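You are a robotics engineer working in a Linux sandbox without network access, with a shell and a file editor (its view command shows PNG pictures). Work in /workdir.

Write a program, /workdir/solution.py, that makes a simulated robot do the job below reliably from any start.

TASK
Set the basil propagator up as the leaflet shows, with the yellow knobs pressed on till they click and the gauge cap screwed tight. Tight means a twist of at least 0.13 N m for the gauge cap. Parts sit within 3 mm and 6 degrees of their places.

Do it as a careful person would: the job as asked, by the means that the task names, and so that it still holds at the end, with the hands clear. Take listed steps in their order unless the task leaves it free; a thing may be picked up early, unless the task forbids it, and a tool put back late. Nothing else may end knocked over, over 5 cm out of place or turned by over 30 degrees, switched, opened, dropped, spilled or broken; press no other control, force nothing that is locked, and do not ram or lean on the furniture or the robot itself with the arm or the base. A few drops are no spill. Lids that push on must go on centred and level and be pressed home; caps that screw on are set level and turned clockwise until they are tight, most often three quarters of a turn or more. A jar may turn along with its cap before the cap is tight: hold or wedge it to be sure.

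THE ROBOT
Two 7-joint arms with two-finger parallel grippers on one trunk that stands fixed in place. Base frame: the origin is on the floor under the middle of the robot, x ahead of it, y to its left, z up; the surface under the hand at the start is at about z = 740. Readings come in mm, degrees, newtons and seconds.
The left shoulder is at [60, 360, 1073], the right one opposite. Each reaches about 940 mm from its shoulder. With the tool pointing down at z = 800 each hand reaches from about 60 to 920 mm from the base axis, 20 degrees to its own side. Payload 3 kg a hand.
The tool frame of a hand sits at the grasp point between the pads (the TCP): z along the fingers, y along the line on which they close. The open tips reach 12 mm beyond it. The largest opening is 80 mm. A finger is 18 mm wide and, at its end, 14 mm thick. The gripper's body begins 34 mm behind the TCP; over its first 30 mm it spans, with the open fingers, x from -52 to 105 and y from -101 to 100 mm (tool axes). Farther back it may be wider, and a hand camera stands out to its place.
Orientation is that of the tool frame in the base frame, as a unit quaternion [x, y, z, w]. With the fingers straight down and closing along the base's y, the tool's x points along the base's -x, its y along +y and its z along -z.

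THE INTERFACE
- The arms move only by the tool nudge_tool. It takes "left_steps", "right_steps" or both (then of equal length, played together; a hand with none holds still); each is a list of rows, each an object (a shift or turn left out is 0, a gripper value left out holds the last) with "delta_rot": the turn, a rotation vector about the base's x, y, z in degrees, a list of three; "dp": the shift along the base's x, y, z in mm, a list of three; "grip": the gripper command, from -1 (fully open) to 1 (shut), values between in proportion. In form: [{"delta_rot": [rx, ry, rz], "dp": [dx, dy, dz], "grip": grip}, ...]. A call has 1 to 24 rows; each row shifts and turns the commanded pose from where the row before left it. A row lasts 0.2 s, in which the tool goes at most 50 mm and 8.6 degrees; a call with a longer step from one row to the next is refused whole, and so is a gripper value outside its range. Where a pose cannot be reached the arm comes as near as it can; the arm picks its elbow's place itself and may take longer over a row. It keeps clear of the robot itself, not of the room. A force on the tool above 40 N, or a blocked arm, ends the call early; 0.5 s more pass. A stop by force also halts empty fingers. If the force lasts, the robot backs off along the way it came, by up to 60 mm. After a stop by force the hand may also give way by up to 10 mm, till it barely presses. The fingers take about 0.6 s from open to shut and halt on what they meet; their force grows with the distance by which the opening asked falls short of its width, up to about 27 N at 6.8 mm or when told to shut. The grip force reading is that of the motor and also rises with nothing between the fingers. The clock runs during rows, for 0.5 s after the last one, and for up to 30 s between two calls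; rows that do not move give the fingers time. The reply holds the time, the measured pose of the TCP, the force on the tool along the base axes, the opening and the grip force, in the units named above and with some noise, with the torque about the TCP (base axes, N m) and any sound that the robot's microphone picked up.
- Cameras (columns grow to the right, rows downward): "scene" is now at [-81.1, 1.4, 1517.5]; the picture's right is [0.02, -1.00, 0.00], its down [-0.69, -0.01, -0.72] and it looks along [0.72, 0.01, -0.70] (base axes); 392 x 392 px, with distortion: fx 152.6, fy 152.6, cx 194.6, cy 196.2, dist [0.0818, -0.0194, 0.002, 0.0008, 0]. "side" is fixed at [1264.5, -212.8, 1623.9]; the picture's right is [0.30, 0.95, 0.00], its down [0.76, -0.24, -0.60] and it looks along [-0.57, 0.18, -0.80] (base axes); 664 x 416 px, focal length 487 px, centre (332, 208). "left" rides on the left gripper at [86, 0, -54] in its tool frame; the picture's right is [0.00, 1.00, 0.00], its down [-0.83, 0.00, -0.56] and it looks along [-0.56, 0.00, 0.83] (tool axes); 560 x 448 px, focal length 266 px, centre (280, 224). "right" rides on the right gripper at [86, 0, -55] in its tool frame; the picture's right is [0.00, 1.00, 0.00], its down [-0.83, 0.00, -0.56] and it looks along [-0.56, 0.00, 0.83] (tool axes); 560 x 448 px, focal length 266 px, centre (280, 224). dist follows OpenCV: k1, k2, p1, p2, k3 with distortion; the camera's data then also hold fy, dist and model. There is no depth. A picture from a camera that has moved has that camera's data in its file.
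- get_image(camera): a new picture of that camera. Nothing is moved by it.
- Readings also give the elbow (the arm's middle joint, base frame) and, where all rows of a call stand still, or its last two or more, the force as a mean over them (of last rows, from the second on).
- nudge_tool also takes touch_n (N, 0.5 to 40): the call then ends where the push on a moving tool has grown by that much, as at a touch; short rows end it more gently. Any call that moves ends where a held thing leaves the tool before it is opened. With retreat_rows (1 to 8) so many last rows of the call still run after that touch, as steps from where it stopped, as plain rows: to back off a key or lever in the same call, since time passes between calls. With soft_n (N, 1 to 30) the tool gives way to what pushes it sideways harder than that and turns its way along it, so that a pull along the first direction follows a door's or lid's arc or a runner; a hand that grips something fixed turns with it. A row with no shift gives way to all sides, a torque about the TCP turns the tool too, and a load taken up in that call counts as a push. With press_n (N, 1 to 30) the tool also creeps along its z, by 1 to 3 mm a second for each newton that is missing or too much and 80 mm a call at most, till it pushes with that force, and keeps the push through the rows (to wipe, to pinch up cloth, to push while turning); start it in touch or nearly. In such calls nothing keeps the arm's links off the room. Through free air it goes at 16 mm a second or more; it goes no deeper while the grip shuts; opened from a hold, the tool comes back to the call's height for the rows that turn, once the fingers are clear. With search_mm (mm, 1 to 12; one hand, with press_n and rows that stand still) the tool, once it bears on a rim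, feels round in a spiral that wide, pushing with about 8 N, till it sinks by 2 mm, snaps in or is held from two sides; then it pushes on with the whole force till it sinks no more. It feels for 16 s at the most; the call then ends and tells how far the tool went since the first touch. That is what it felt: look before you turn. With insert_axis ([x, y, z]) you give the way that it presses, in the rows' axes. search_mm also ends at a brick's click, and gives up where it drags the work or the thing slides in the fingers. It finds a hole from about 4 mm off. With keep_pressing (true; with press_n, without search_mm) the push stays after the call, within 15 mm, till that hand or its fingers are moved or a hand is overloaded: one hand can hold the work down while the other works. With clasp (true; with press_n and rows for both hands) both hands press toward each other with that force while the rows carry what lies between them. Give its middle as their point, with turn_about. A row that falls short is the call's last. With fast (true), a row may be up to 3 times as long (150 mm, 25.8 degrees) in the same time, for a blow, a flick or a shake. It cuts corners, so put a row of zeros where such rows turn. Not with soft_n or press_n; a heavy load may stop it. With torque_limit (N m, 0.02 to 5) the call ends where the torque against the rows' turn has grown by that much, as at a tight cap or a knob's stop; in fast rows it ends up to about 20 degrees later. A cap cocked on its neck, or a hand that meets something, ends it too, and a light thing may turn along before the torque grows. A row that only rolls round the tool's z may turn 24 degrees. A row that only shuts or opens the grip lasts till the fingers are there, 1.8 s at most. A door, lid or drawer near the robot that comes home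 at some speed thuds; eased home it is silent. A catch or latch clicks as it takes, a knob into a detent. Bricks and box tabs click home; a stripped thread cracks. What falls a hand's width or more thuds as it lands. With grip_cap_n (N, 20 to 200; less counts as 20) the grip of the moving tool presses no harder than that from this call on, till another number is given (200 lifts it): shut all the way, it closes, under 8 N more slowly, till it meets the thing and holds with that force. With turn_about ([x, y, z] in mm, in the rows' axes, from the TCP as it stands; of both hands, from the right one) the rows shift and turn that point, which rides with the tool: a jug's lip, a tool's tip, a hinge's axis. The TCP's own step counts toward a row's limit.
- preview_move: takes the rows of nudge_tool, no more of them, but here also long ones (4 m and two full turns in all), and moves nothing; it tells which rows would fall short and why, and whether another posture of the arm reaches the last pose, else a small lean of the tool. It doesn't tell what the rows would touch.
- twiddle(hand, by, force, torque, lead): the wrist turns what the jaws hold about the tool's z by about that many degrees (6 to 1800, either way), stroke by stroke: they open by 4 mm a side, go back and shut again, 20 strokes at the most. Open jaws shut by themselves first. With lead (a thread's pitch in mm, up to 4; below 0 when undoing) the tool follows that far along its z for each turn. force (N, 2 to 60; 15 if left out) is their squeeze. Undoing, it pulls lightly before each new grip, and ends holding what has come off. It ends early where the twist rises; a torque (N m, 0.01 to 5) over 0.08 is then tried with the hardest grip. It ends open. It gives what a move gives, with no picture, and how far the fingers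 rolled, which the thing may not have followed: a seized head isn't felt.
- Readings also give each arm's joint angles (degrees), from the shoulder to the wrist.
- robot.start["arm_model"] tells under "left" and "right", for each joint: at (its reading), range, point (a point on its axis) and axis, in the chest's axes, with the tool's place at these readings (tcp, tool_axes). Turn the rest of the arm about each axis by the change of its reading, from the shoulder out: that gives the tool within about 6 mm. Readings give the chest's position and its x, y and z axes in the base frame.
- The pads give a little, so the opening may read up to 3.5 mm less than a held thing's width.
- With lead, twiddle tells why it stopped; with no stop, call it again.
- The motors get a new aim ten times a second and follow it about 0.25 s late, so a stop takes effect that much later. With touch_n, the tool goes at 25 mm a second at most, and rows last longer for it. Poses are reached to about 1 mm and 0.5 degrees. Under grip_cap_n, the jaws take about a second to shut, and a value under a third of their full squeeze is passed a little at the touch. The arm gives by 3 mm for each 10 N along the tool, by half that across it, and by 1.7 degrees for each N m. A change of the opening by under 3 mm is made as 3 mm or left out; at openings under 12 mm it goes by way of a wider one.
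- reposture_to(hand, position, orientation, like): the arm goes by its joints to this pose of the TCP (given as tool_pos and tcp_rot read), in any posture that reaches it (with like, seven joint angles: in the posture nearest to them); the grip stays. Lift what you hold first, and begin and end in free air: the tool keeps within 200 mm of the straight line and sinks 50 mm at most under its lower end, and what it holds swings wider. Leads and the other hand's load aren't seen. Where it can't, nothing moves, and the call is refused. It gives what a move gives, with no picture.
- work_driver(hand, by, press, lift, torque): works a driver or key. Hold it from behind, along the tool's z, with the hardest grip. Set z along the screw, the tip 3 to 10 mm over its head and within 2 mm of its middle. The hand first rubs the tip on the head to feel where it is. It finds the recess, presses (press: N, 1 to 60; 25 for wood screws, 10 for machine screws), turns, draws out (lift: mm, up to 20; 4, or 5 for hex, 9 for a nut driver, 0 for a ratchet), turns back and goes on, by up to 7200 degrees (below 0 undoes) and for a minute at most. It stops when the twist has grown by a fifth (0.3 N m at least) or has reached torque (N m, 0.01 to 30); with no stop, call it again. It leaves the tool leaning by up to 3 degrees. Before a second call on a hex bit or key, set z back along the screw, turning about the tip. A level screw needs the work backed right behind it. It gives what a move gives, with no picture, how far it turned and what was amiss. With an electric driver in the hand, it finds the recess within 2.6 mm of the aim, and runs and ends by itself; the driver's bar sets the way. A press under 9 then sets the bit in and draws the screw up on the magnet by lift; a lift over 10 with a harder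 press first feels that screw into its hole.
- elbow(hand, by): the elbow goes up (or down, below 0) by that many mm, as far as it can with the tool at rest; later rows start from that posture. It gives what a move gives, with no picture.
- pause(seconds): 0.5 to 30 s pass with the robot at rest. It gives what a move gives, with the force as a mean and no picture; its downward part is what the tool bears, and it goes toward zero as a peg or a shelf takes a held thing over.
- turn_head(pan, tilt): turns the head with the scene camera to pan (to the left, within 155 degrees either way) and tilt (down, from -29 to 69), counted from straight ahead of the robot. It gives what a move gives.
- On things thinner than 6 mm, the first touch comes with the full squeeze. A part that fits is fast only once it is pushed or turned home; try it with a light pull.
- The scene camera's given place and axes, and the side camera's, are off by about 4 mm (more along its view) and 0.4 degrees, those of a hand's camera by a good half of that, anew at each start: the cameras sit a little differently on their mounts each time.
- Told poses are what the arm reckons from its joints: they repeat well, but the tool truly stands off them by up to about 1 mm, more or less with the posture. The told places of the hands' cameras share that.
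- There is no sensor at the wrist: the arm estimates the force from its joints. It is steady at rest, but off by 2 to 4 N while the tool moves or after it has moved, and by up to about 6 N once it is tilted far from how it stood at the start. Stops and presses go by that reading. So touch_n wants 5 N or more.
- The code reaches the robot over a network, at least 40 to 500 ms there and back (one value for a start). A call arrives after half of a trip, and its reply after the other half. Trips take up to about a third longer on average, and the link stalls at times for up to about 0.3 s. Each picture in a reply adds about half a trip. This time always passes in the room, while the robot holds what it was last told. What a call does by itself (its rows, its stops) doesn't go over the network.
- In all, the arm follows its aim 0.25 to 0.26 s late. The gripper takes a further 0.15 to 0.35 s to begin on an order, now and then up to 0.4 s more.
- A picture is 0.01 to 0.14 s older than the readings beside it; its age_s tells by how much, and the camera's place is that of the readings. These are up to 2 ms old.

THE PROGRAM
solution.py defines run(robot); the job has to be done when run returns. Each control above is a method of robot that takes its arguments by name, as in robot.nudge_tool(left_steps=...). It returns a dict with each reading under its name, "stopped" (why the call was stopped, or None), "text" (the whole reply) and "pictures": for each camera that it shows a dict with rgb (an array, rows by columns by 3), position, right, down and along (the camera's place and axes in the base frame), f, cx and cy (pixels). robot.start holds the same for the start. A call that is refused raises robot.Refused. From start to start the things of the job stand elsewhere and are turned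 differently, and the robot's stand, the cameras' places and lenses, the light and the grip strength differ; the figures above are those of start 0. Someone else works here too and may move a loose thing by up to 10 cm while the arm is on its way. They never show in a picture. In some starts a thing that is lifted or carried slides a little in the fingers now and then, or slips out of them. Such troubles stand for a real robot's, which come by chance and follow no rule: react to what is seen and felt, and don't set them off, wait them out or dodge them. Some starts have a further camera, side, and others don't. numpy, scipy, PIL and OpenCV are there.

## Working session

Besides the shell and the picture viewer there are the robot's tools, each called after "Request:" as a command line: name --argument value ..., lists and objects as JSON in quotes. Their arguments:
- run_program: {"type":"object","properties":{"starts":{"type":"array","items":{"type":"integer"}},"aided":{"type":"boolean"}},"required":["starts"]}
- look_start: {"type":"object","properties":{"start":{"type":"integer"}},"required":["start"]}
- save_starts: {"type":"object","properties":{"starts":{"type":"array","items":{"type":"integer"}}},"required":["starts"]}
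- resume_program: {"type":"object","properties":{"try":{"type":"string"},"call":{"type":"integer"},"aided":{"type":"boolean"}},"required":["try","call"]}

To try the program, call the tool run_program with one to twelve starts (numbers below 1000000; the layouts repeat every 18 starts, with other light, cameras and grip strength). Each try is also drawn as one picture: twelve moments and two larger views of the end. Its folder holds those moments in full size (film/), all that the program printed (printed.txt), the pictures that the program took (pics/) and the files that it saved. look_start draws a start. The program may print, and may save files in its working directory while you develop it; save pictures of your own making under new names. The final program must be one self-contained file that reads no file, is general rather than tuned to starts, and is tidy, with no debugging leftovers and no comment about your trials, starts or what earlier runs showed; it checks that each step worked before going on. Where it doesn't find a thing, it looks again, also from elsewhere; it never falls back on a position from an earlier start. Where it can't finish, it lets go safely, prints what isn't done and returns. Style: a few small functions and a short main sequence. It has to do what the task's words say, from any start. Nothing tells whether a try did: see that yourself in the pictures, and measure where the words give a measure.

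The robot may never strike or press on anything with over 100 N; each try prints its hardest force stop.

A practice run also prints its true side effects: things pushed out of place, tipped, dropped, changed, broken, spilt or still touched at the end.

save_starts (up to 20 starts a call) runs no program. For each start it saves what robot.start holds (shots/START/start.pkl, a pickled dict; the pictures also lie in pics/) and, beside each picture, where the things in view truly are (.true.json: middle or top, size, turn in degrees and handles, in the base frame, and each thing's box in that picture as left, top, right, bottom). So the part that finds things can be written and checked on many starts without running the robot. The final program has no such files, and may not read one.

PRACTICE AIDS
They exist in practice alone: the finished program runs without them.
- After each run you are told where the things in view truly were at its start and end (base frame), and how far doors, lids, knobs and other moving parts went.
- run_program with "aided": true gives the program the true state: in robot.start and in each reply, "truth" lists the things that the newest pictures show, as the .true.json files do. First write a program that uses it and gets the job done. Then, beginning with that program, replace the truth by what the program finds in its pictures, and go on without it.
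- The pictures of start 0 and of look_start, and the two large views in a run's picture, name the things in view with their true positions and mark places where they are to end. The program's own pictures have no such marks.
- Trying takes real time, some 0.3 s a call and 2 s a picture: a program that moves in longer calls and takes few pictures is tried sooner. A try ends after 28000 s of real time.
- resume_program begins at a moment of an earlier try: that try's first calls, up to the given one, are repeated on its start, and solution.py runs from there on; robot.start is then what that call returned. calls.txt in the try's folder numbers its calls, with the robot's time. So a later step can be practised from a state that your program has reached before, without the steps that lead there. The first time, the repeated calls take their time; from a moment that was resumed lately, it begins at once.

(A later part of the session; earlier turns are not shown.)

Request:
run_program --starts '[216,217,218,220,222,224]' --aided true

```text
start 216: the program ran to its end; ended at 1365 s after 747 calls; force stops 0; side effects: none; picture: runs/019_start216/film.png
truly, at the start (base frame, mm): propagator tank middle [698.0, -28.0, 778.0], turned -175.0 degrees; planting deck middle [670.0, 291.0, 758.0], turned -90.0 degrees; level float middle [850.0, 341.0, 796.0], turned -90.0 degrees; seedling pot middle [633.0, -224.0, 766.0], turned -89.0 degrees; basil seedling middle [635.0, -306.0, 780.0], turned -179.0 degrees; clear dome middle [637.0, -391.0, 776.0], turned -89.0 degrees; seedling pot middle [711.0, -222.0, 766.0], turned -89.0 degrees; basil seedling middle [713.0, -304.0, 780.0], turned -144.0 degrees; clear dome middle [715.0, -389.0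, 776.0], turned -89.0 degrees; seedling pot middle [789.0, -221.0, 766.0], turned -89.0 degrees; basil seedling middle [791.0, -303.0, 780.0], turned -109.0 degrees; clear dome middle [793.0, -388.0, 776.0], turned -89.0 degrees; seedling pot middle [867.0, -219.0, 766.0], turned -89.0 degrees; basil seedling middle [869.0, -301.0, 780.0], turned -74.0 degrees; clear dome middle [871.0, -386.0, 776.0], turned -89.0 degrees; locking knob middle [813.0, 418.0, 751.0], turned -134.0 degrees
truly, at the end (base frame, mm): propagator tank middle [645.0, -4.0, 778.0], turned -90.0 degrees; planting deck middle [645.0, -3.0, 814.0], turned -90.0 degrees; level float middle [644.0, -4.0, 793.0], turned -120.0 degrees; seedling pot middle [685.0, 48.0, 794.0], turned -39.0 degrees; basil seedling middle [686.0, 48.0, 811.0], turned -172.0 degrees; clear dome middle [604.0, 48.0, 838.0], turned -49.0 degrees; seedling pot middle [686.0, -57.0, 794.0], turned -125.0 degrees; basil seedling middle [686.0, -59.0, 811.0], turned -162.0 degrees; clear dome middle [686.0, -58.0, 838.0], turned -60.0 degrees; seedling pot middle [604.0, 49.0, 794.0], turned -173.0 degrees; basil seedling middle [604.0, 48.0, 811.0], turned -26.0 degrees; clear dome middle [685.0, 47.0, 838.0], turned -53.0 degrees; seedling pot middle [604.0, -58.0, 794.0], turned -70.0 degrees; basil seedling middle [604.0, -58.0, 811.0], turned -69.0 degrees; clear dome middle [603.0, -59.0, 838.0], turned -57.0 degrees; locking knob middle [576.0, -107.0, 813.0], turned -177.0 degrees
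Trouble: the knob is not where it was seen.
Trouble: the seedling is not in the fingers.
The propagator is set up.

start 217: the program ran to its end; ended at 1094 s after 682 calls; force stops 1, the hardest at 40 N; side effects: none; picture: runs/019_start217/film.png
truly, at the start (base frame, mm): propagator tank middle [761.0, -55.0, 778.0], turned -9.0 degrees; planting deck middle [649.0, 241.0, 758.0], turned -88.0 degrees; level float middle [827.0, 298.0, 796.0], turned -88.0 degrees; seedling pot middle [630.0, -281.0, 766.0], turned -90.0 degrees; basil seedling middle [630.0, -363.0, 780.0], turned -180.0 degrees; clear dome middle [631.0, -448.0, 776.0], turned -90.0 degrees; seedling pot middle [708.0, -281.0, 766.0], turned -90.0 degrees; basil seedling middle [708.0, -363.0, 780.0], turned -145.0 degrees; clear dome middle [709.0, -448.0, 776.0], turned -90.0 degrees; seedling pot middle [786.0, -281.0, 766.0], turned -90.0 degrees; basil seedling middle [786.0, -363.0, 780.0], turned -110.0 degrees; clear dome middle [787.0, -448.0, 776.0], turned -90.0 degrees; seedling pot middle [864.0, -281.0, 766.0], turned -90.0 degrees; basil seedling middle [864.0, -363.0, 780.0], turned -75.0 degrees; clear dome middle [865.0, -448.0, 776.0], turned -90.0 degrees; locking knob middle [804.0, 356.0, 751.0], turned 156.0 degrees
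truly, at the end (base frame, mm): propagator tank middle [624.0, -47.0, 778.0], turned 89.0 degrees; planting deck middle [624.0, -47.0, 814.0], turned -90.0 degrees; level float middle [623.0, -46.0, 793.0], turned -119.0 degrees; seedling pot middle [666.0, 6.0, 794.0], turned -24.0 degrees; basil seedling middle [583.0, 6.0, 811.0], turned -94.0 degrees; clear dome middle [583.0, 5.0, 838.0], turned -46.0 degrees; seedling pot middle [665.0, -101.0, 794.0], turned -113.0 degrees; basil seedling middle [664.0, -102.0, 811.0], turned -161.0 degrees; clear dome middle [665.0, -102.0, 838.0], turned -58.0 degrees; seedling pot middle [583.0, 6.0, 794.0], turned -1.0 degrees; basil seedling middle [667.0, 6.0, 811.0], turned -99.0 degrees; clear dome middle [666.0, 5.0, 838.0], turned -52.0 degrees; seedling pot middle [582.0, -100.0, 794.0], turned -69.0 degrees; basil seedling middle [582.0, -100.0, 811.0], turned -69.0 degrees; clear dome middle [582.0, -100.0, 838.0], turned -57.0 degrees; locking knob middle [693.0, 56.0, 814.0], turned 56.0 degrees
The propagator is set up.

start 218: the program ran to its end; ended at 1184 s after 723 calls; force stops 0; side effects: herb plug1 broken; picture: runs/019_start218/film.png
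truly, at the start (base frame, mm): propagator tank middle [726.0, -75.0, 778.0], turned -168.0 degrees; planting deck middle [663.0, 237.0, 758.0], turned -89.0 degrees; level float middle [842.0, 289.0, 796.0], turned -89.0 degrees; seedling pot middle [623.0, -261.0, 766.0], turned -93.0 degrees; basil seedling middle [619.0, -343.0, 780.0], turned 177.0 degrees; clear dome middle [615.0, -428.0, 776.0], turned -93.0 degrees; seedling pot middle [701.0, -265.0, 766.0], turned -93.0 degrees; basil seedling middle [697.0, -347.0, 780.0], turned -148.0 degrees; clear dome middle [693.0, -432.0, 776.0], turned -93.0 degrees; seedling pot middle [779.0, -268.0, 766.0], turned -93.0 degrees; basil seedling middle [775.0, -350.0, 780.0], turned -113.0 degrees; clear dome middle [771.0, -435.0, 776.0], turned -93.0 degrees; seedling pot middle [857.0, -272.0, 766.0], turned -93.0 degrees; basil seedling middle [853.0, -354.0, 780.0], turned -78.0 degrees; clear dome middle [849.0, -439.0, 776.0], turned -93.0 degrees; locking knob middle [784.0, 329.0, 751.0], turned -179.0 degrees
truly, at the end (base frame, mm): propagator tank middle [637.0, -45.0, 778.0], turned -90.0 degrees; planting deck middle [638.0, -46.0, 814.0], turned -90.0 degrees; level float middle [636.0, -44.0, 793.0], turned -119.0 degrees; seedling pot middle [679.0, 7.0, 794.0], turned -90.0 degrees; basil seedling middle [678.0, 8.0, 811.0], turned -163.0 degrees; clear dome middle [597.0, -101.0, 838.0], turned -60.0 degrees; seedling pot middle [680.0, -100.0, 794.0], turned -128.0 degrees; basil seedling middle [680.0, -99.0, 811.0], turned -164.0 degrees; clear dome middle [596.0, 6.0, 838.0], turned -52.0 degrees; seedling pot middle [597.0, 6.0, 794.0], turned -6.0 degrees; basil seedling middle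 [598.0, 6.0, 811.0], turned -19.0 degrees; clear dome middle [680.0, -100.0, 838.0], turned -64.0 degrees; seedling pot middle [597.0, -100.0, 794.0], turned -113.0 degrees; basil seedling middle [597.0, -101.0, 811.0], turned -63.0 degrees; clear dome middle [678.0, 7.0, 838.0], turned -57.0 degrees; locking knob middle [706.0, -147.0, 814.0], turned 147.0 degrees
Trouble: the pot is not where it was seen.
Trouble: the seedling is not in the fingers.
The propagator is set up.

start 220: the program ran to its end; ended at 1231 s after 728 calls; force stops 0; side effects: none; picture: runs/019_start220/film.png
truly, at the start (base frame, mm): propagator tank middle [745.0, -22.0, 778.0], turned -85.0 degrees; planting deck middle [646.0, 290.0, 758.0], turned 86.0 degrees; level float middle [840.0, 344.0, 796.0], turned -92.0 degrees; seedling pot middle [586.0, -225.0, 766.0], turned -89.0 degrees; basil seedling middle [588.0, -307.0, 780.0], turned -179.0 degrees; clear dome middle [589.0, -392.0, 776.0], turned -89.0 degrees; seedling pot middle [664.0, -223.0, 766.0], turned -89.0 degrees; basil seedling middle [666.0, -305.0, 780.0], turned -144.0 degrees; clear dome middle [667.0, -390.0, 776.0], turned -89.0 degrees; seedling pot middle [742.0, -222.0, 766.0], turned -89.0 degrees; basil seedling middle [744.0, -304.0, 780.0], turned -109.0 degrees; clear dome middle [745.0, -389.0, 776.0], turned -89.0 degrees; seedling pot middle [820.0, -221.0, 766.0], turned -89.0 degrees; basil seedling middle [822.0, -303.0, 780.0], turned -74.0 degrees; clear dome middle [823.0, -388.0, 776.0], turned -89.0 degrees; locking knob middle [774.0, 300.0, 751.0], turned 13.0 degrees
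truly, at the end (base frame, mm): propagator tank middle [611.0, 8.0, 778.0], turned -90.0 degrees; planting deck middle [611.0, 9.0, 814.0], turned 90.0 degrees; level float middle [611.0, 8.0, 793.0], turned -124.0 degrees; seedling pot middle [652.0, -45.0, 794.0], turned -56.0 degrees; basil seedling middle [653.0, -44.0, 811.0], turned 163.0 degrees; clear dome middle [571.0, -46.0, 838.0], turned -54.0 degrees; seedling pot middle [570.0, 62.0, 794.0], turned -36.0 degrees; basil seedling middle [651.0, 62.0, 811.0], turned -134.0 degrees; clear dome middle [569.0, 61.0, 838.0], turned -44.0 degrees; seedling pot middle [571.0, -46.0, 794.0], turned -149.0 degrees; basil seedling middle [570.0, 61.0, 811.0], turned -24.0 degrees; clear dome middle [651.0, -46.0, 838.0], turned -58.0 degrees; seedling pot middle [652.0, 61.0, 794.0], turned -113.0 degrees; basil seedling middle [570.0, -45.0, 811.0], turned -67.0 degrees; clear dome middle [651.0, 61.0, 838.0], turned -51.0 degrees; locking knob middle [679.0, 111.0, 814.0], turned 89.0 degrees
Trouble: the deck is not in the fingers.
Trouble: the knob is not where it was seen.
The propagator is set up.

start 222: the program ran to its end; ended at 1125 s after 687 calls; force stops 0; side effects: none; picture: runs/019_start222/film.png
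truly, at the start (base frame, mm): propagator tank middle [694.0, -96.0, 778.0], turned 29.0 degrees; planting deck middle [661.0, 198.0, 758.0], turned -92.0 degrees; level float middle [843.0, 242.0, 796.0], turned -92.0 degrees; seedling pot middle [620.0, -311.0, 766.0], turned -93.0 degrees; basil seedling middle [615.0, -393.0, 780.0], turned 177.0 degrees; clear dome middle [610.0, -478.0, 776.0], turned -93.0 degrees; seedling pot middle [698.0, -315.0, 766.0], turned -93.0 degrees; basil seedling middle [693.0, -397.0, 780.0], turned -148.0 degrees; clear dome middle [688.0, -482.0, 776.0], turned -93.0 degrees; seedling pot middle [776.0, -320.0, 766.0], turned -93.0 degrees; basil seedling middle [771.0, -402.0, 780.0], turned -113.0 degrees; clear dome middle [766.0, -487.0, 776.0], turned -93.0 degrees; seedling pot middle [854.0, -324.0, 766.0], turned -93.0 degrees; basil seedling middle [849.0, -406.0, 780.0], turned -78.0 degrees; clear dome middle [844.0, -491.0, 776.0], turned -93.0 degrees; locking knob middle [793.0, 240.0, 751.0], turned -168.0 degrees
truly, at the end (base frame, mm): propagator tank middle [639.0, -90.0, 778.0], turned 91.0 degrees; planting deck middle [640.0, -91.0, 814.0], turned -89.0 degrees; level float middle [641.0, -90.0, 793.0], turned -120.0 degrees; seedling pot middle [680.0, -36.0, 794.0], turned -30.0 degrees; basil seedling middle [599.0, -145.0, 811.0], turned -168.0 degrees; clear dome middle [599.0, -146.0, 838.0], turned -59.0 degrees; seedling pot middle [597.0, -38.0, 794.0], turned -7.0 degrees; basil seedling middle [598.0, -37.0, 811.0], turned -154.0 degrees; clear dome middle [598.0, -38.0, 838.0], turned -51.0 degrees; seedling pot middle [599.0, -145.0, 794.0], turned -155.0 degrees; basil seedling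 middle [681.0, -142.0, 811.0], turned -121.0 degrees; clear dome middle [682.0, -142.0, 838.0], turned -64.0 degrees; seedling pot middle [682.0, -143.0, 794.0], turned -136.0 degrees; basil seedling middle [681.0, -37.0, 811.0], turned -58.0 degrees; clear dome middle [680.0, -37.0, 838.0], turned -56.0 degrees; locking knob middle [706.0, 14.0, 814.0], turned -154.0 degrees
The propagator is set up.

start 224: the program ran to its end; ended at 1282 s after 709 calls; force stops 2, the hardest at 43 N; side effects: none; picture: runs/019_start224/film.png
truly, at the start (base frame, mm): propagator tank middle [672.0, -47.0, 778.0], turned -100.0 degrees; planting deck middle [679.0, 243.0, 758.0], turned -90.0 degrees; level float middle [859.0, 295.0, 796.0], turned -90.0 degrees; seedling pot middle [612.0, -275.0, 766.0], turned -91.0 degrees; basil seedling middle [610.0, -357.0, 780.0], turned 179.0 degrees; clear dome middle [608.0, -442.0, 776.0], turned -91.0 degrees; seedling pot middle [690.0, -277.0, 766.0], turned -91.0 degrees; basil seedling middle [688.0, -359.0, 780.0], turned -146.0 degrees; clear dome middle [686.0, -444.0, 776.0], turned -91.0 degrees; seedling pot middle [768.0, -279.0, 766.0], turned -91.0 degrees; basil seedling middle [766.0, -361.0, 780.0], turned -111.0 degrees; clear dome middle [764.0, -446.0, 776.0], turned -91.0 degrees; seedling pot middle [846.0, -281.0, 766.0], turned -91.0 degrees; basil seedling middle [844.0, -363.0, 780.0], turned -76.0 degrees; clear dome middle [842.0, -448.0, 776.0], turned -91.0 degrees; locking knob middle [813.0, 368.0, 751.0], turned -158.0 degrees
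truly, at the end (base frame, mm): propagator tank middle [634.0, -39.0, 778.0], turned -89.0 degrees; planting deck middle [633.0, -39.0, 814.0], turned -89.0 degrees; level float middle [634.0, -39.0, 793.0], turned -120.0 degrees; seedling pot middle [676.0, -92.0, 794.0], turned -68.0 degrees; basil seedling middle [674.0, 15.0, 811.0], turned -170.0 degrees; clear dome middle [592.0, -91.0, 838.0], turned -56.0 degrees; seedling pot middle [593.0, 15.0, 794.0], turned -4.0 degrees; basil seedling middle [675.0, -91.0, 811.0], turned -163.0 degrees; clear dome middle [592.0, 15.0, 838.0], turned -48.0 degrees; seedling pot middle [592.0, -92.0, 794.0], turned -151.0 degrees; basil seedling middle [592.0, 15.0, 811.0], turned -17.0 degrees; clear dome middle [676.0, -91.0, 838.0], turned -61.0 degrees; seedling pot middle [674.0, 15.0, 794.0], turned -113.0 degrees; basil seedling middle [592.0, -92.0, 811.0], turned -69.0 degrees; clear dome middle [675.0, 14.0, 838.0], turned -51.0 degrees; locking knob middle [701.0, 65.0, 814.0], turned 87.0 degrees
The propagator is set up.
```

```bash
cd /workdir && ls && wc -l src/*.py && cat build.sh lg.sh && ls tries 2>/dev/null | tail -20
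```

```text
__pycache__
build.sh
caltest.py
core.py
core_016.py
dv.py
lg.sh
lib0.py
meas.py
mont.py
pics
runs
sh2.py
shape.py
shots
solution.py
src
src_016
src_old
start0
summ.py
t_deck.py
t_thr.py
t_tray.py
tp.py
tp2.py
tv.py
v
x
   62 src/a_head.py
   80 src/b_parts.py
  174 src/c_see.py
  249 src/d_hand.py
  332 src/e_job.py
  145 src/f_steps.py
   62 src/z_dev.py
 1104 total
#!/bin/sh
cd /workdir; cat src/[a-y]_*.py > core.py
if [ "$1" = final ]; then cp core.py solution.py; else cat core.py src/z_dev.py $1 > solution.py; fi
python3 -m pyflakes core.py 2>/dev/null; python3 -m py_compile solution.py
#!/bin/sh
# lg.sh run from to : condensed log
sed -n "/$2/,/${3:-NEVERMATCH}/p" runs/$1*/log.txt | grep -v -E '^#.*\] Tz [-0-9.]+ w [0-9.]+ $' | grep -v '^  look' | sed -e 's/stopped in row [0-9]* ([a-z]* hand): the force on the tool changed.*/TOUCH/' -e 's/np.float64(\([-0-9]*\.[0-9]\)[0-9]*)/\1/g' -e 's/  */ /g' -e 's/ 0\. 0\. 0\. *\]/]/g' -e "s/{'touch_n': 6}//" -e 's/nudge //' | cut -c1-${4:-190}
```

```bash
cd /workdir && cat src/a_head.py src/b_parts.py src/c_see.py
```

```text
"""Assemble the basil propagator in the order of its leaflet.

The right hand slides the tank to where both arms reach it. The left hand fits the deck, the
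four knobs, the float and the gauge cap; the right hand fits the pots, seedlings and domes.
Parts are found by fitting their outlines to the pictures of the hand cameras.
Units are mm, degrees and newtons. A pose is (x, y, z, yaw, tip about x, tip about y).
"""
from contextlib import suppress
from copy import copy
from dataclasses import dataclass, replace
from functools import cache
from itertools import product

import cv2
import numpy as np
from scipy.ndimage import gaussian_filter1d, map_coordinates
from scipy.spatial.transform import Rotation

TABLE, TRAY, RIM, DECK_TOP = 740.0, 744.0, 800.0, 805.0
UP = np.array([0.0, 0.0, 1.0])


class Trouble(Exception):
    """A step that could not be done."""


def require(condition, trouble):
    if not condition:
        raise Trouble(trouble)


def turn(x=0.0, y=0.0, z=0.0):
    return Rotation.from_rotvec([x, y, z], degrees=True).as_matrix()


def pose_at(x, y, z, yaw=0.0):
    return np.array([x, y, z, yaw, 0.0, 0.0])


def axes_of(pose):
    return turn(pose[4], pose[5]) @ turn(z=pose[3])


def pose_of(position, axes):
    tips = np.degrees([-axes[1, 2], axes[0, 2]])
    level = turn(*tips).T @ axes
    return np.r_[position, np.degrees(np.arctan2(level[1, 0], level[0, 0])), tips]


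def placed(points, pose):
    """Points of a part, given from the middle of its foot, in the base frame."""
    return np.asarray(points) @ axes_of(pose).T + pose[:3]


def apart(a, b):
    return float(np.hypot(a[0] - b[0], a[1] - b[1]))


def wrap(angle, period=360.0):
    return (angle + period / 2) % period - period / 2


# ---------------------------------------------------------------- the parts

COLOURS = {'light': (0.33, 0.33, 0.33), 'dim': (-0.33, -0.33, -0.33), 'black': (0.5, -0.2, -1.0),
           'yellow': (0.5, 0.3, -0.8), 'red': (1.0, -0.6, -0.4), 'green': (-1.0, 2.0, -1.0),
           'blue': (-1.0, 0.0, 1.0), 'brown': (1.0, -0.3, -1.2)}


def ring(radius, z, x=0.0, y=0.0):
    a = np.linspace(0, 2 * np.pi, 32, endpoint=False)
    return np.c_[x + radius * np.cos(a), y + radius * np.sin(a), np.full(32, z)]


def corners(x, y):
    return [(x, y), (x, -y), (-x, -y), (-x, y)]


def oblong(length, width, radius, z):
    return np.vstack([ring(radius, z, x, y) for x, y in corners(length / 2 - radius, width / 2 - radius)])


@dataclass
class Piece:
    """A convex piece of a part, spanned by level loops, or a hole that is seen through all its loops."""
    colour: str
    loops: list
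    hole: bool = False


@dataclass(eq=False)
class Part:
    name: str
    pieces: list
    columns: list       # (x, y, radius, height) of upright cylinders that enclose it
    grasp: float        # height of the fingertips over its foot when it is held
    width: float        # its width there
    squeeze: float = 80.0   # by how much the fingers may close on it
    round: bool = True


@dataclass(eq=False)
class Thing:
    part: Part
    pose: np.ndarray


STUDS, POT_HOLES = corners(103, 68), corners(53, 41)
TANK = Part('tank', [Piece('green', [oblong(228, 158, 14, 60), oblong(227, 157, 14, 4)])]
            + [Piece('green', [ring(3.2, 60, *s), ring(3.2, 73, *s), ring(2, 76, *s)]) for s in STUDS],
            [(x, y, 16, 65) for x in range(-100, 101, 25) for y in range(-66, 67, 22) if abs(x) > 90 or abs(y) > 60],
            0, 0, round=False)
TANK_WALL = (77.5, 0, 36)      # where the TCP holds the tank, from its middle
DECK = Part('deck', [Piece('light', [oblong(230, 160, 0.1, 5), oblong(230, 160, 0.1, 0)])]
            + [Piece('dim', [ring(22.5, 5, *h), ring(22.5, -0.7, *h)], True) for h in POT_HOLES]
            + [Piece('dim', [ring(4.2, 5, *s)], True) for s in STUDS],
            [(0, 0, 14.5, 28)], 8, 30, round=False)
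STUD = Part('stud', [Piece('green', [ring(3.2, 0), ring(3.2, 8), ring(2, 11)])], [(0, 0, 3.2, 11)], 0, 0)
KNOB = Part('knob', [Piece('yellow', [ring(9, 0), ring(9, 13.7), ring(8, 14.7)])], [(0, 0, 9, 15)], 3.5, 18)
FLOAT = Part('float', [Piece('red', [ring(6, 82.5), ring(6, 96), ring(5, 97.5)]), Piece('red', [ring(3, 30), ring(3, 82.5)]),
                       Piece('light', [ring(10, 0), ring(10, 25.5), ring(3, 30)])], [(0, 0, 10, 30), (0, 0, 6, 98)], 86.5, 12)
FLOAT_HEAD = Part('float', FLOAT.pieces[:1], FLOAT.columns, 0, 0)
TRAY_RIM = Part('tray', [Piece('dim', [oblong(320, 274, 14, 6), oblong(320, 274, 14, -2)])],
                [(x, y, 2, 8) for x in range(-162, 163, 6) for y in range(-138, 139, 6) if abs(x) > 160 or abs(y) > 136],
                0, 0, round=False)
HOLDER = Part('holder', [], [(0, 0, 20, 18)], 0, 0)
CAP = Part('gauge cap', [Piece('blue', [ring(19, 0), ring(19, 15)]), Piece('blue', [ring(12.9, 54.6), ring(12.9, 57)])],
           [(0, 0, 19, 15), (0, 0, 13, 58)], 35, 28)
POT = Part('pot', [Piece('black', [ring(25.1, 33.7), ring(25.1, 44), ring(24, 45)]), Piece('dim', [ring(19.7, 45)], True),
                   Piece('black', [ring(18.8, 0), ring(20, 33.7)])], [(0, 0, 25.5, 45)], 34.5, 51, squeeze=6)
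POT_RIM = Part('pot', POT.pieces[:2], POT.columns, 0, 0)
SEEDLING = Part('seedling', [Piece('brown', [ring(15.5, 2), ring(17.1, 50.3)])], [(0, 0, 17, 73)], 41, 34, squeeze=2.5)
DOME = Part('dome', [Piece('dim', [ring(7, 50), ring(7, 61), ring(6, 62)]),
                     Piece('light', [ring(29.5, 0), ring(29.5, 45), ring(27, 49)])], [(0, 0, 30, 52), (0, 0, 7, 64)], 53, 14)


def squashed(part, width):
    """The part as it looks when the fingers press it to a width along its y."""
    scale = [1, min(1.0, (width + 0.5) / part.width) if part.squeeze < part.width else 1, 1]
    return replace(part, pieces=[replace(piece, loops=[loop * scale for loop in piece.loops]) for piece in part.pieces])


# ---------------------------------------------------------------- seeing

# By how much a fit may change each value of a pose.
SHIFT, FLAT, FREE = [3, 3, 0, 0, 0, 0], [3, 3, 0, 1.5, 0, 0], [3, 3, 3, 1.5, 1.5, 1.5]


def finger_points(opening):
    """Convex pieces of the two fingers, in the tool frame."""
    levels = [(11, 10, -1.5, 15.5), (-10.5, 11, -1.5, 18), (-25, 12.5, 9, 27), (-40, 12.5, 9, 27)]
    return [np.array([(sx * x, side * (opening / 2 + y), z) for z, x, *ys in pair for y in ys for sx in (-1, 1)])
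            for side in (-1, 1) for pair in zip(levels, levels[1:])]


class View:
    """A picture of a hand camera. `mount` is the camera's offset from its told place."""

    def __init__(self, picture, tcp, axes, opening, mount):
        self.picture, self.mount = picture, mount
        rgb = picture['rgb'].astype(np.float32) + 8
        tint = rgb[::4, ::4].reshape(-1, 3) / rgb[::4, ::4].reshape(-1, 3).mean(1, keepdims=True)
        self.rgb = rgb / np.median(tint[np.ptp(tint, axis=1) <= np.quantile(np.ptp(tint, axis=1), 0.4)], axis=0)
        self.level = cv2.GaussianBlur(self.rgb.max(2), (0, 0), 3)
        u, _, vt = np.linalg.svd(np.array([picture[k] for k in ('right', 'down', 'along')]).T)
        self.axes = u @ vt
        self.clear = np.pad(np.ones(np.subtract(self.level.shape, 6), np.uint8), 3)
        self.cover([piece @ axes.T + tcp for piece in finger_points(opening)])

    def cover(self, bodies):
        hidden = np.zeros_like(self.clear)
        for body in bodies:
            cv2.fillConvexPoly(hidden, cv2.convexHull(self.project(body).round().astype(np.int32)), 1)
        self.clear = self.clear * (1 - cv2.dilate(hidden, np.ones((5, 5), np.uint8)))

    def without(self, things):
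        """The same view, blind where these things stand."""
        view = copy(self)
        view.cover([placed(np.vstack([ring(radius + 1, 0, x, y), ring(radius + 1, height, x, y)]), thing.pose)
                    for thing in things for x, y, radius, height in thing.part.columns])
        return view

    def project(self, points, mount=None):
        mount = self.mount if mount is None else mount
        p = self.picture
        q = ((points - p['position']) @ self.axes - mount[:3]) @ turn(*mount[3:])
        q = q[..., :2] / np.maximum(q[..., 2:], 5.0)
        return q * p['f'] + [p['cx'] - 0.5, p['cy'] - 0.5]

    def shade(self, colour):
        return self.rgb @ np.array(COLOURS[colour], np.float32)


def sample(image, pixels, order=1):
    return map_coordinates(image, [pixels[..., 1], pixels[..., 0]], order=order)


def contour(body, flat):
    """Evenly spaced points round the picture `flat` of a convex body, with their outward normals."""
    hull = cv2.convexHull(flat, returnPoints=False).ravel()
    sides = flat[np.roll(hull, -1)] - flat[hull]
    length = np.linalg.norm(sides, axis=1)
    along = np.linspace(0, length.sum(), int(np.clip(length.sum() / 2.5, 12, 240)), endpoint=False)
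    k = np.minimum(np.searchsorted(np.cumsum(length), along, side='right'), len(hull) - 1)
    share = (along - np.cumsum(length)[k] + length[k]) / length[k]
    return (body[hull[k]] + share[:, None] * (body[np.roll(hull, -1)[k]] - body[hull[k]]),
            np.c_[sides[k, 1], -sides[k, 0]] / length[k, None])


def outline(view, part, pose):
    """Yield each piece with the visible points of its contour and the normals that lead off its colour."""
    bodies = [(piece, body) for piece in part.pieces for body in (piece.loops if piece.hole else [np.vstack(piece.loops)])]
    flats = [view.project(placed(body, pose)).astype(np.float32) for _, body in bodies]
    for (piece, body), flat in zip(bodies, flats):
        points, normals = contour(body, flat)
        pixels = view.project(placed(points, pose))
        keep = sample(view.clear, pixels, 0) > 0
        for (other, _), cover in zip(bodies, flats):
            if cover is not flat and (other is piece and body is not piece.loops[0] or other.colour == piece.colour and not (other.hole or piece.hole)):
                cover = cv2.convexHull(cover)
                depth = np.array([cv2.pointPolygonTest(cover, tuple(map(float, p)), True) for p in pixels])
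                keep &= depth > 0 if piece.hole else depth < -1
        yield piece, points[keep], normals[keep]


def find_edges(view, part, pose, reach):
    """Contour points, their normals, the nearby edges in the picture and how strong those are."""
    steps = np.arange(-reach - 2, reach + 2.1, 0.5)
    found = []
    for piece, points, normals in outline(view, part, pose):
        pixels = view.project(placed(points, pose))
        profile = sample(view.shade(piece.colour), pixels[:, None] + steps[:, None] * normals[:, None])
        slope = -gaussian_filter1d(profile, 1.6, axis=1, order=1, mode='nearest')
        best = (slope * (1 - 0.3 * (steps / reach) ** 2))[:, 4:-4].argmax(1) + 4
        a, b, c = (slope[np.arange(len(best)), best + i] for i in (-1, 0, 1))
        offset = steps[best] + np.clip(0.25 * (a - c) / np.minimum(a - 2 * b + c, -1e-6), -0.5, 0.5)
        strength = 7 * b / sample(view.level, pixels)
        found.append((points, normals, pixels + offset[:, None] * normals, np.clip(strength / 0.15 - 0.3, 0, 1)))
    return [np.concatenate(column) for column in zip(*found)]


def fit(views, part, pose, slack, reach=6, mount_slack=np.zeros(6)):
    """Fit a pose, and the camera's mount if it has slack, to the edges in the pictures.

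    `slack` is the expected error of each value; zero holds it fixed. A last value takes up the
    bleeding of edges. Returns the pose and the share of the outline that lies on an edge."""
    start = np.r_[pose, views[0].mount, 0.0]
    slack = np.r_[slack, mount_slack, 0.3]
    free, values = np.flatnonzero(slack), start.copy()
    for span in (reach, reach, (reach + 2) / 2, 2, 2):
        edges = [find_edges(view, part, values[:6], span) for view in views]
        weight = np.concatenate([e[3] for e in edges])
        if len(weight) < 12:
            return pose, 0.0

        def misses(v):
            mount = v[6:12] if mount_slack.any() else None
            return np.concatenate([((view.project(placed(points, v[:6]), mount) - seen) * normals).sum(1)
                                   for view, (points, normals, seen, _) in zip(views, edges)]) + v[12]

        for _ in range(3):
            miss = misses(values)
            slopes = np.array([(misses(values + 0.01 * np.eye(13)[i]) - miss) / 0.01 for i in free]).T
            w = weight / (1 + (miss / (0.35 * span)) ** 2)
            prior = 1 / slack[free] ** 2
            values[free] -= np.linalg.solve((slopes.T * w) @ slopes + np.diag(prior),
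                                            (slopes.T * w) @ miss + prior * (values - start)[free])
        if mount_slack.any():
            views[0].mount[:] = values[6:12]
    return values[:6], float(np.mean(weight * (np.abs(misses(values)) < 1.0)))


def shows(view, part, pose):
    """Whether a picture shows the part at this very pose."""
    return fit([view], part, pose, [0.3, 0.3, 0, 0, 0, 0], 3)[1] > 0.35


def candidates(views, part, z, area, count):
    """The likeliest poses of an upright part in an area, by a filter matched to its loops."""
    cell = 2.0 if part.round else 3.0
    size = int(max(np.abs(np.vstack(part.pieces[0].loops)[:, :2]).max() * 1.3 + 8, 40) / cell)
    xs, ys = (np.arange(low - size * cell, high + size * cell, cell) for low, high in (area[:2], area[2:]))
    grid = np.stack(np.meshgrid(xs, ys, [0.0]), -1)[:, :, 0]
    yaws = [0] if part.round else range(0, 180, 5)
    score = np.zeros((len(yaws), len(ys), len(xs)), np.float32)
    for piece in part.pieces if part.round else part.pieces[:1]:
        for loop in piece.loops[:2]:
            plan = 0
            for view in views:
                pixels = view.project(grid + (z + loop[0, 2]) * UP).astype(np.float32)
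                tone = view.shade(piece.colour) / cv2.blur(view.level, (41, 41))
                plan = plan + cv2.remap(tone, pixels, None, cv2.INTER_LINEAR, borderMode=cv2.BORDER_REPLICATE)
            for i, yaw in enumerate(yaws):
                disc = np.zeros((2 * size + 1,) * 2, np.float32)
                shape = cv2.convexHull(np.int32(((loop @ turn(z=yaw).T)[:, :2] / cell + size) * 16))
                cv2.fillConvexPoly(disc, shape, 1.0, shift=4)
                kernel = cv2.GaussianBlur(disc, (0, 0), 0.7) - cv2.GaussianBlur(disc, (0, 0), 2.5)
                score[i] += cv2.filter2D(plan, -1, kernel / np.abs(kernel).sum())
    best = score.max(0)
    peaks = best >= cv2.dilate(best, np.ones((7, 7), np.uint8))
    peaks[:size] = peaks[-size:] = peaks[:, :size] = peaks[:, -size:] = False
    spots = sorted(zip(*np.nonzero(peaks)), key=lambda spot: -best[spot])[:count]
    return [pose_at(xs[c], ys[r], z, yaws[score[:, r, c].argmax()]) for r, c in spots]


def detect(views, part, z, area, count=1):
    """Up to `count` upright parts in an area (x from, x to, y from, y to), best match first."""
    slack = [5, 5, 0, 0 if part.round else 3, 0, 0]
    fits = [fit(views, part, pose, slack, 4 if part.round else 8) for pose in candidates(views, part, z, area, count + 4)]
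    found = []
    for pose, match in sorted(fits, key=lambda f: -f[1]):
        if all(apart(pose, other[0]) > 15 for other in found):
            found.append((pose, match))
    return found
```

```bash
cd /workdir && cat src/d_hand.py
```

```text
# ---------------------------------------------------------------- the hands

FINGERS_DOWN = np.diag([-1.0, 1.0, -1.0])
CAMERA = np.array([86.0, 0.0, -54.0])
TRAVEL = 910.0      # height of the TCP at which the empty hand clears everything
SLIP = 'left the tool'
LEAFLET = 925.0     # from here on the table is left to the leaflet, which leans back


def tool_axes(yaw, lean):
    """The fingers point down, leant by `lean` toward the heading `yaw`; the camera trails."""
    return turn(z=yaw) @ turn(y=-lean) @ FINGERS_DOWN


class Hand:
    """One arm with its gripper and camera."""

    def __init__(self, robot, side):
        self.robot, self.side, self.reading = robot, side, robot.start
        self.sign = 1 if side == 'left' else -1
        self.shoulder = np.add(robot.start['chest position'], robot.start['arm_model'][side]['point'][0])
        self.mount, self.load, self.sounds = np.zeros(6), None, ''
        self.yaw, self.lean = self.bearing()

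    def read(self, name):
        return self.reading[f'{self.side}_{name}']

    @property
    def tcp(self):
        return np.array(self.read('tool_pos'))

    @property
    def axes(self):
        return Rotation.from_quat(self.read('tcp_rot')).as_matrix()

    @property
    def opening(self):
        return self.read('gripper_width')

    def heading(self, point):
        return float(np.degrees(np.arctan2(point[1] - self.shoulder[1], point[0] - self.shoulder[0])))

    def bearing(self, axes=None):
        """The heading of the tool, counted within the wrist's range, and its lean."""
        axes = self.axes if axes is None else axes
        middle = self.heading(self.tcp) - 50 * self.sign
        yaw = np.degrees(np.arctan2(-axes[0, 1], axes[1, 1]))
        return middle + wrap(yaw - middle), np.degrees(np.arcsin(-axes[2, 0]))

    def spare_reach(self, point, axes):
        """By how much the arm could stretch further at this pose of the tool."""
        arm = point - 207 * axes[:, 2] - self.shoulder
        along = arm @ axes[:, 2]
        return 712 - np.hypot(along, np.sqrt(arm @ arm - along ** 2) - 88)

    def within_reach(self, point, axes, margin=-4):
        return point + turn(z=self.heading(point))[:, 0] * min(0.0, self.spare_reach(point, axes) - margin)

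    def yaws(self, point, step=10):
        """Headings of the tool that the wrist allows at a point."""
        return self.heading(point) + self.sign * np.arange(-190, 91, step)

    def note(self, reading):
        """Keep a reading and its sounds; returns why the arm stopped, if it did."""
        self.reading = reading
        self.sounds += ' '.join(line for line in reading['text'].splitlines() if 'heard' in line)
        if self.load and (self.opening < 2 or SLIP in (reading['stopped'] or '')):
            self.check_load()
        return reading['stopped']

    def run(self, rows, **options):
        for first in range(0, len(rows), 24):
            stopped = self.note(self.robot.nudge_tool(**{f'{self.side}_steps': rows[first:first + 24]}, **options))
            if stopped:
                return stopped
        return None

    def follow(self, path, **options):
        """Go through a list of (TCP, axes)."""
        path = [(self.tcp, self.axes)] + path
        return self.run([{'dp': (b - a).tolist(), 'delta_rot': Rotation.from_matrix(s @ r.T).as_rotvec(degrees=True).tolist()}
                         for (a, r), (b, s) in zip(path, path[1:])], **options)

    def move(self, goal, yaw=None, lean=None, step=40.0, **options):
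        """Go straight to a pose, easing in and out; the way bends inward where the arm is too short."""
        start = np.r_[self.tcp, self.bearing()]
        end = np.r_[goal, self.yaw if yaw is None else yaw, self.lean if lean is None else lean]
        count = int(1.6 * max(np.linalg.norm((end - start)[:3]) / step, np.linalg.norm((end - start)[3:]) / 7.5)) + 1
        path = []
        for share in (1 - np.cos(np.pi * np.arange(1, count + 1) / count)) / 2:
            way = start + share * (end - start)
            axes = tool_axes(*way[3:])
            path.append((self.within_reach(way[:3], axes), axes))
        self.yaw, self.lean = end[3:]
        stopped = self.follow(path, **options)
        return self.move(goal, step=step, **options) if stopped and SLIP in stopped else stopped

    def go(self, goal, yaw=None, lean=None, step=40.0):
        """Move through free air."""
        stopped = self.move(goal, yaw, lean, step)
        if not stopped and np.linalg.norm(self.tcp - goal) > 3:
            stopped = self.move(goal, step=step)
        require(not stopped, f'the {self.side} hand was stopped: {stopped}')

    def travel(self, goal, yaw=None, lean=None, height=TRAVEL):
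        """Go up to a height, across and down."""
        if self.tcp[2] < height - 5:
            self.go(np.r_[self.tcp[:2], height])
        self.go(np.r_[goal[:2], max(height, goal[2])], yaw, lean)
        if goal[2] < height - 1:
            self.go(goal)

    def settle(self, goal, within=0.55):
        """Correct the play of the joints."""
        self.go(goal, step=10)
        for _ in range(4):
            if apart(self.tcp, goal) > within:
                self.run([{'dp': (0.7 * (goal - self.tcp)).tolist()}])

    def lower(self, goal, step=4.0):
        """Go down to a point or a touch; returns the height left."""
        self.move(goal, step=step, touch_n=6)
        return self.tcp[2] - goal[2]

    def press(self, force, rows, **options):
        """Push straight down while the rows are played."""
        return self.run(rows, press_n=force, insert_axis=[0, 0, -1], **options)

    def heard(self, *sounds):
        return any(sound in self.sounds for sound in sounds)

    def open_to(self, width):
        self.run([{'grip': float(np.clip(1 - width / 40, -1, 1))}])

    def hold(self, part, pose):
        """Note how a part lies in the fingers."""
        self.load = part, (pose[:3] - self.tcp) @ self.axes, self.axes.T @ axes_of(pose)

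    @property
    def held(self):
        part, offset, axes = self.load
        return Thing(part, pose_of(self.tcp + self.axes @ offset, self.axes @ axes))

    def tool_for(self, pose):
        """The TCP, heading and lean that bring the held part to a pose."""
        yaw, lean = self.bearing(axes_of(pose) @ self.load[2].T)
        return pose[:3] - tool_axes(yaw, lean) @ self.load[1], yaw, lean

    def check_load(self):
        """Look whether the part is still in the fingers and how far it has slid; returns the view."""
        thing, self.load = self.held, None
        require(self.opening > 2, f'the {thing.part.name} is not in the fingers')
        view, shape = self.look(), squashed(thing.part, self.opening)
        slack = [0.5, 0.5, 2, 0, 2, 2] if shape.round else FREE
        fits = [fit([view], shape, thing.pose - pose_at(0, 0, slide), slack) for slide in (-5, 0, 4, 8, 12)]
        pose, match = max(fits, key=lambda f: f[1] - 0.015 * abs(f[0][2] - thing.pose[2]))
        log('in hand', (pose[:3] - thing.pose[:3]) @ self.axes, (pose - thing.pose)[4:], round(match, 2))
        require(match > 0.35, f'the {thing.part.name} is not in the fingers')
        self.hold(thing.part, pose if np.linalg.norm(pose[:3] - thing.pose[:3]) > 2.5 or not thing.part.round else thing.pose)
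        return view

    def look(self):
        self.note(self.robot.pause(seconds=0.6))
        picture = self.robot.get_image(camera=self.side)['pictures'][self.side]
        return View(picture, self.tcp, self.axes, self.opening, self.mount)

    def look_from(self, camera, yaw=0.0, lean=0.0):
        self.travel(np.asarray(camera) - tool_axes(yaw, lean) @ CAMERA, yaw, lean)
        return self.look()

    def retire(self):
        self.travel(np.array([470.0, 420.0 * self.sign, 980.0]), 0.0, 0.0)


# ---------------------------------------------------------------- room for the hand

def hand_boxes(opening):
    """Boxes (lower and upper corner) that enclose the hand, in the tool frame."""
    half = opening / 2
    return np.array([
        [(-9.5, -half - 15, -10), (9.5, half + 15, 12)], [(-11, -half - 21, -18), (11, half + 21, -10)],
        [(-11, -half - 26, -35), (11, half + 26, -18)], [(-22, -103, -60), (22, 103, -34)],
        [(-28, -103, -120), (28, 103, -60)], [(-45, -45, -260), (45, 45, -95)],
        [(-53, -18, -90), (-20, 18, -46)], [(72, -15, -88), (107, 15, -51)], [(20, -9, -102), (90, 9, -70)]])


@cache
def hull_points(part):
    """Points on the columns that enclose a part."""
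    return np.vstack([ring(r, z, x, y)[::2] for x, y, radius, top in part.columns
                      for r, z in [(radius / 3, top)] + [(radius, z) for z in np.arange(top, 0, -6)]])


def obstacle_points(things, near, within=170):
    points = np.vstack([np.zeros((0, 3))] + [placed(hull_points(thing.part), thing.pose) for thing in things])
    return points[np.linalg.norm(points[:, :2] - near[:2], axis=1) < within]


def clearance(tcp, axes, opening, points, floor):
    """The least gap between the hand and the points, the leaflet or, for all but the fingers, the floor."""
    boxes = hand_boxes(opening)
    local = ((points - tcp) @ axes)[:, None]
    gaps = np.linalg.norm(np.maximum(np.maximum(boxes[:, 0] - local, local - boxes[:, 1]), 0), axis=2)
    walls = [(UP, floor), (np.array([-0.96, 0, 0.28]), 0.28 * TABLE - 0.96 * LEAFLET)]
    return min(gaps.min(initial=50.0), *(tcp @ normal + (boxes[3:] * (normal @ axes)).min(1).sum(1).min() - level
                                         for normal, level in walls))


def grasp_point(part, pose, lean):
    """Where the TCP goes, so that the lowest corners of the pads are at the part's grasp height."""
    return pose[:3] + (part.grasp + 12 * np.cos(np.radians(lean)) + 9 * abs(np.sin(np.radians(lean)))) * UP


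def best_yaw(hand, part, pose, lean, things):
    """The heading with the most room round a part that stands at `pose`, as (merit, gap, yaw).

    The tray's rim counts for less, since it only makes the grip shallow."""
    things = [t for t in things if not (t.part is POT and apart(t.pose, pose) < 5 or t.part is TANK and pose[2] > RIM - 40)]
    hard, soft = (obstacle_points([t for t in things if (t.part is TRAY_RIM) == rim], pose) for rim in (False, True))
    floor = TRAY + 8 if pose[2] < 760 else DECK_TOP
    options = [(-99.0, -99.0, 0.0)]
    for yaw in hand.yaws(pose):
        tcp, axes = grasp_point(part, pose, lean), tool_axes(yaw, lean)
        if hand.spare_reach(tcp, axes) > 0:
            gap = clearance(tcp, axes, part.width + 9, hard, floor)
            room = min(gap, 4 + clearance(tcp, axes, part.width + 9, soft, floor))
            options.append((min(room, 7) + 0.15 * min(room, 14) - abs(yaw - hand.heading(pose)) / 60, gap, yaw))
    return max(options)


@dataclass(order=True)
class Plan:
    merit: float
    gap: float
    lean: float
    pick_yaw: float
    place_yaw: float


def plan_transfer(hand, part, source, target, things):
    """The most upright way to take a part from `source` to `target` with room for the hand."""
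    plans = []
    for lean in (0, 6, -6, 12, -12, 18, -18, 23, 28):
        pick, place = (best_yaw(hand, part, pose, lean, things) for pose in (source, target))
        merit = min(pick[0], place[0]) + 0.3 * (pick[0] + place[0]) - abs(lean) / 6
        plans.append(Plan(merit, min(pick[1], place[1]), lean, pick[2], place[2]))
    return max(plans)
```

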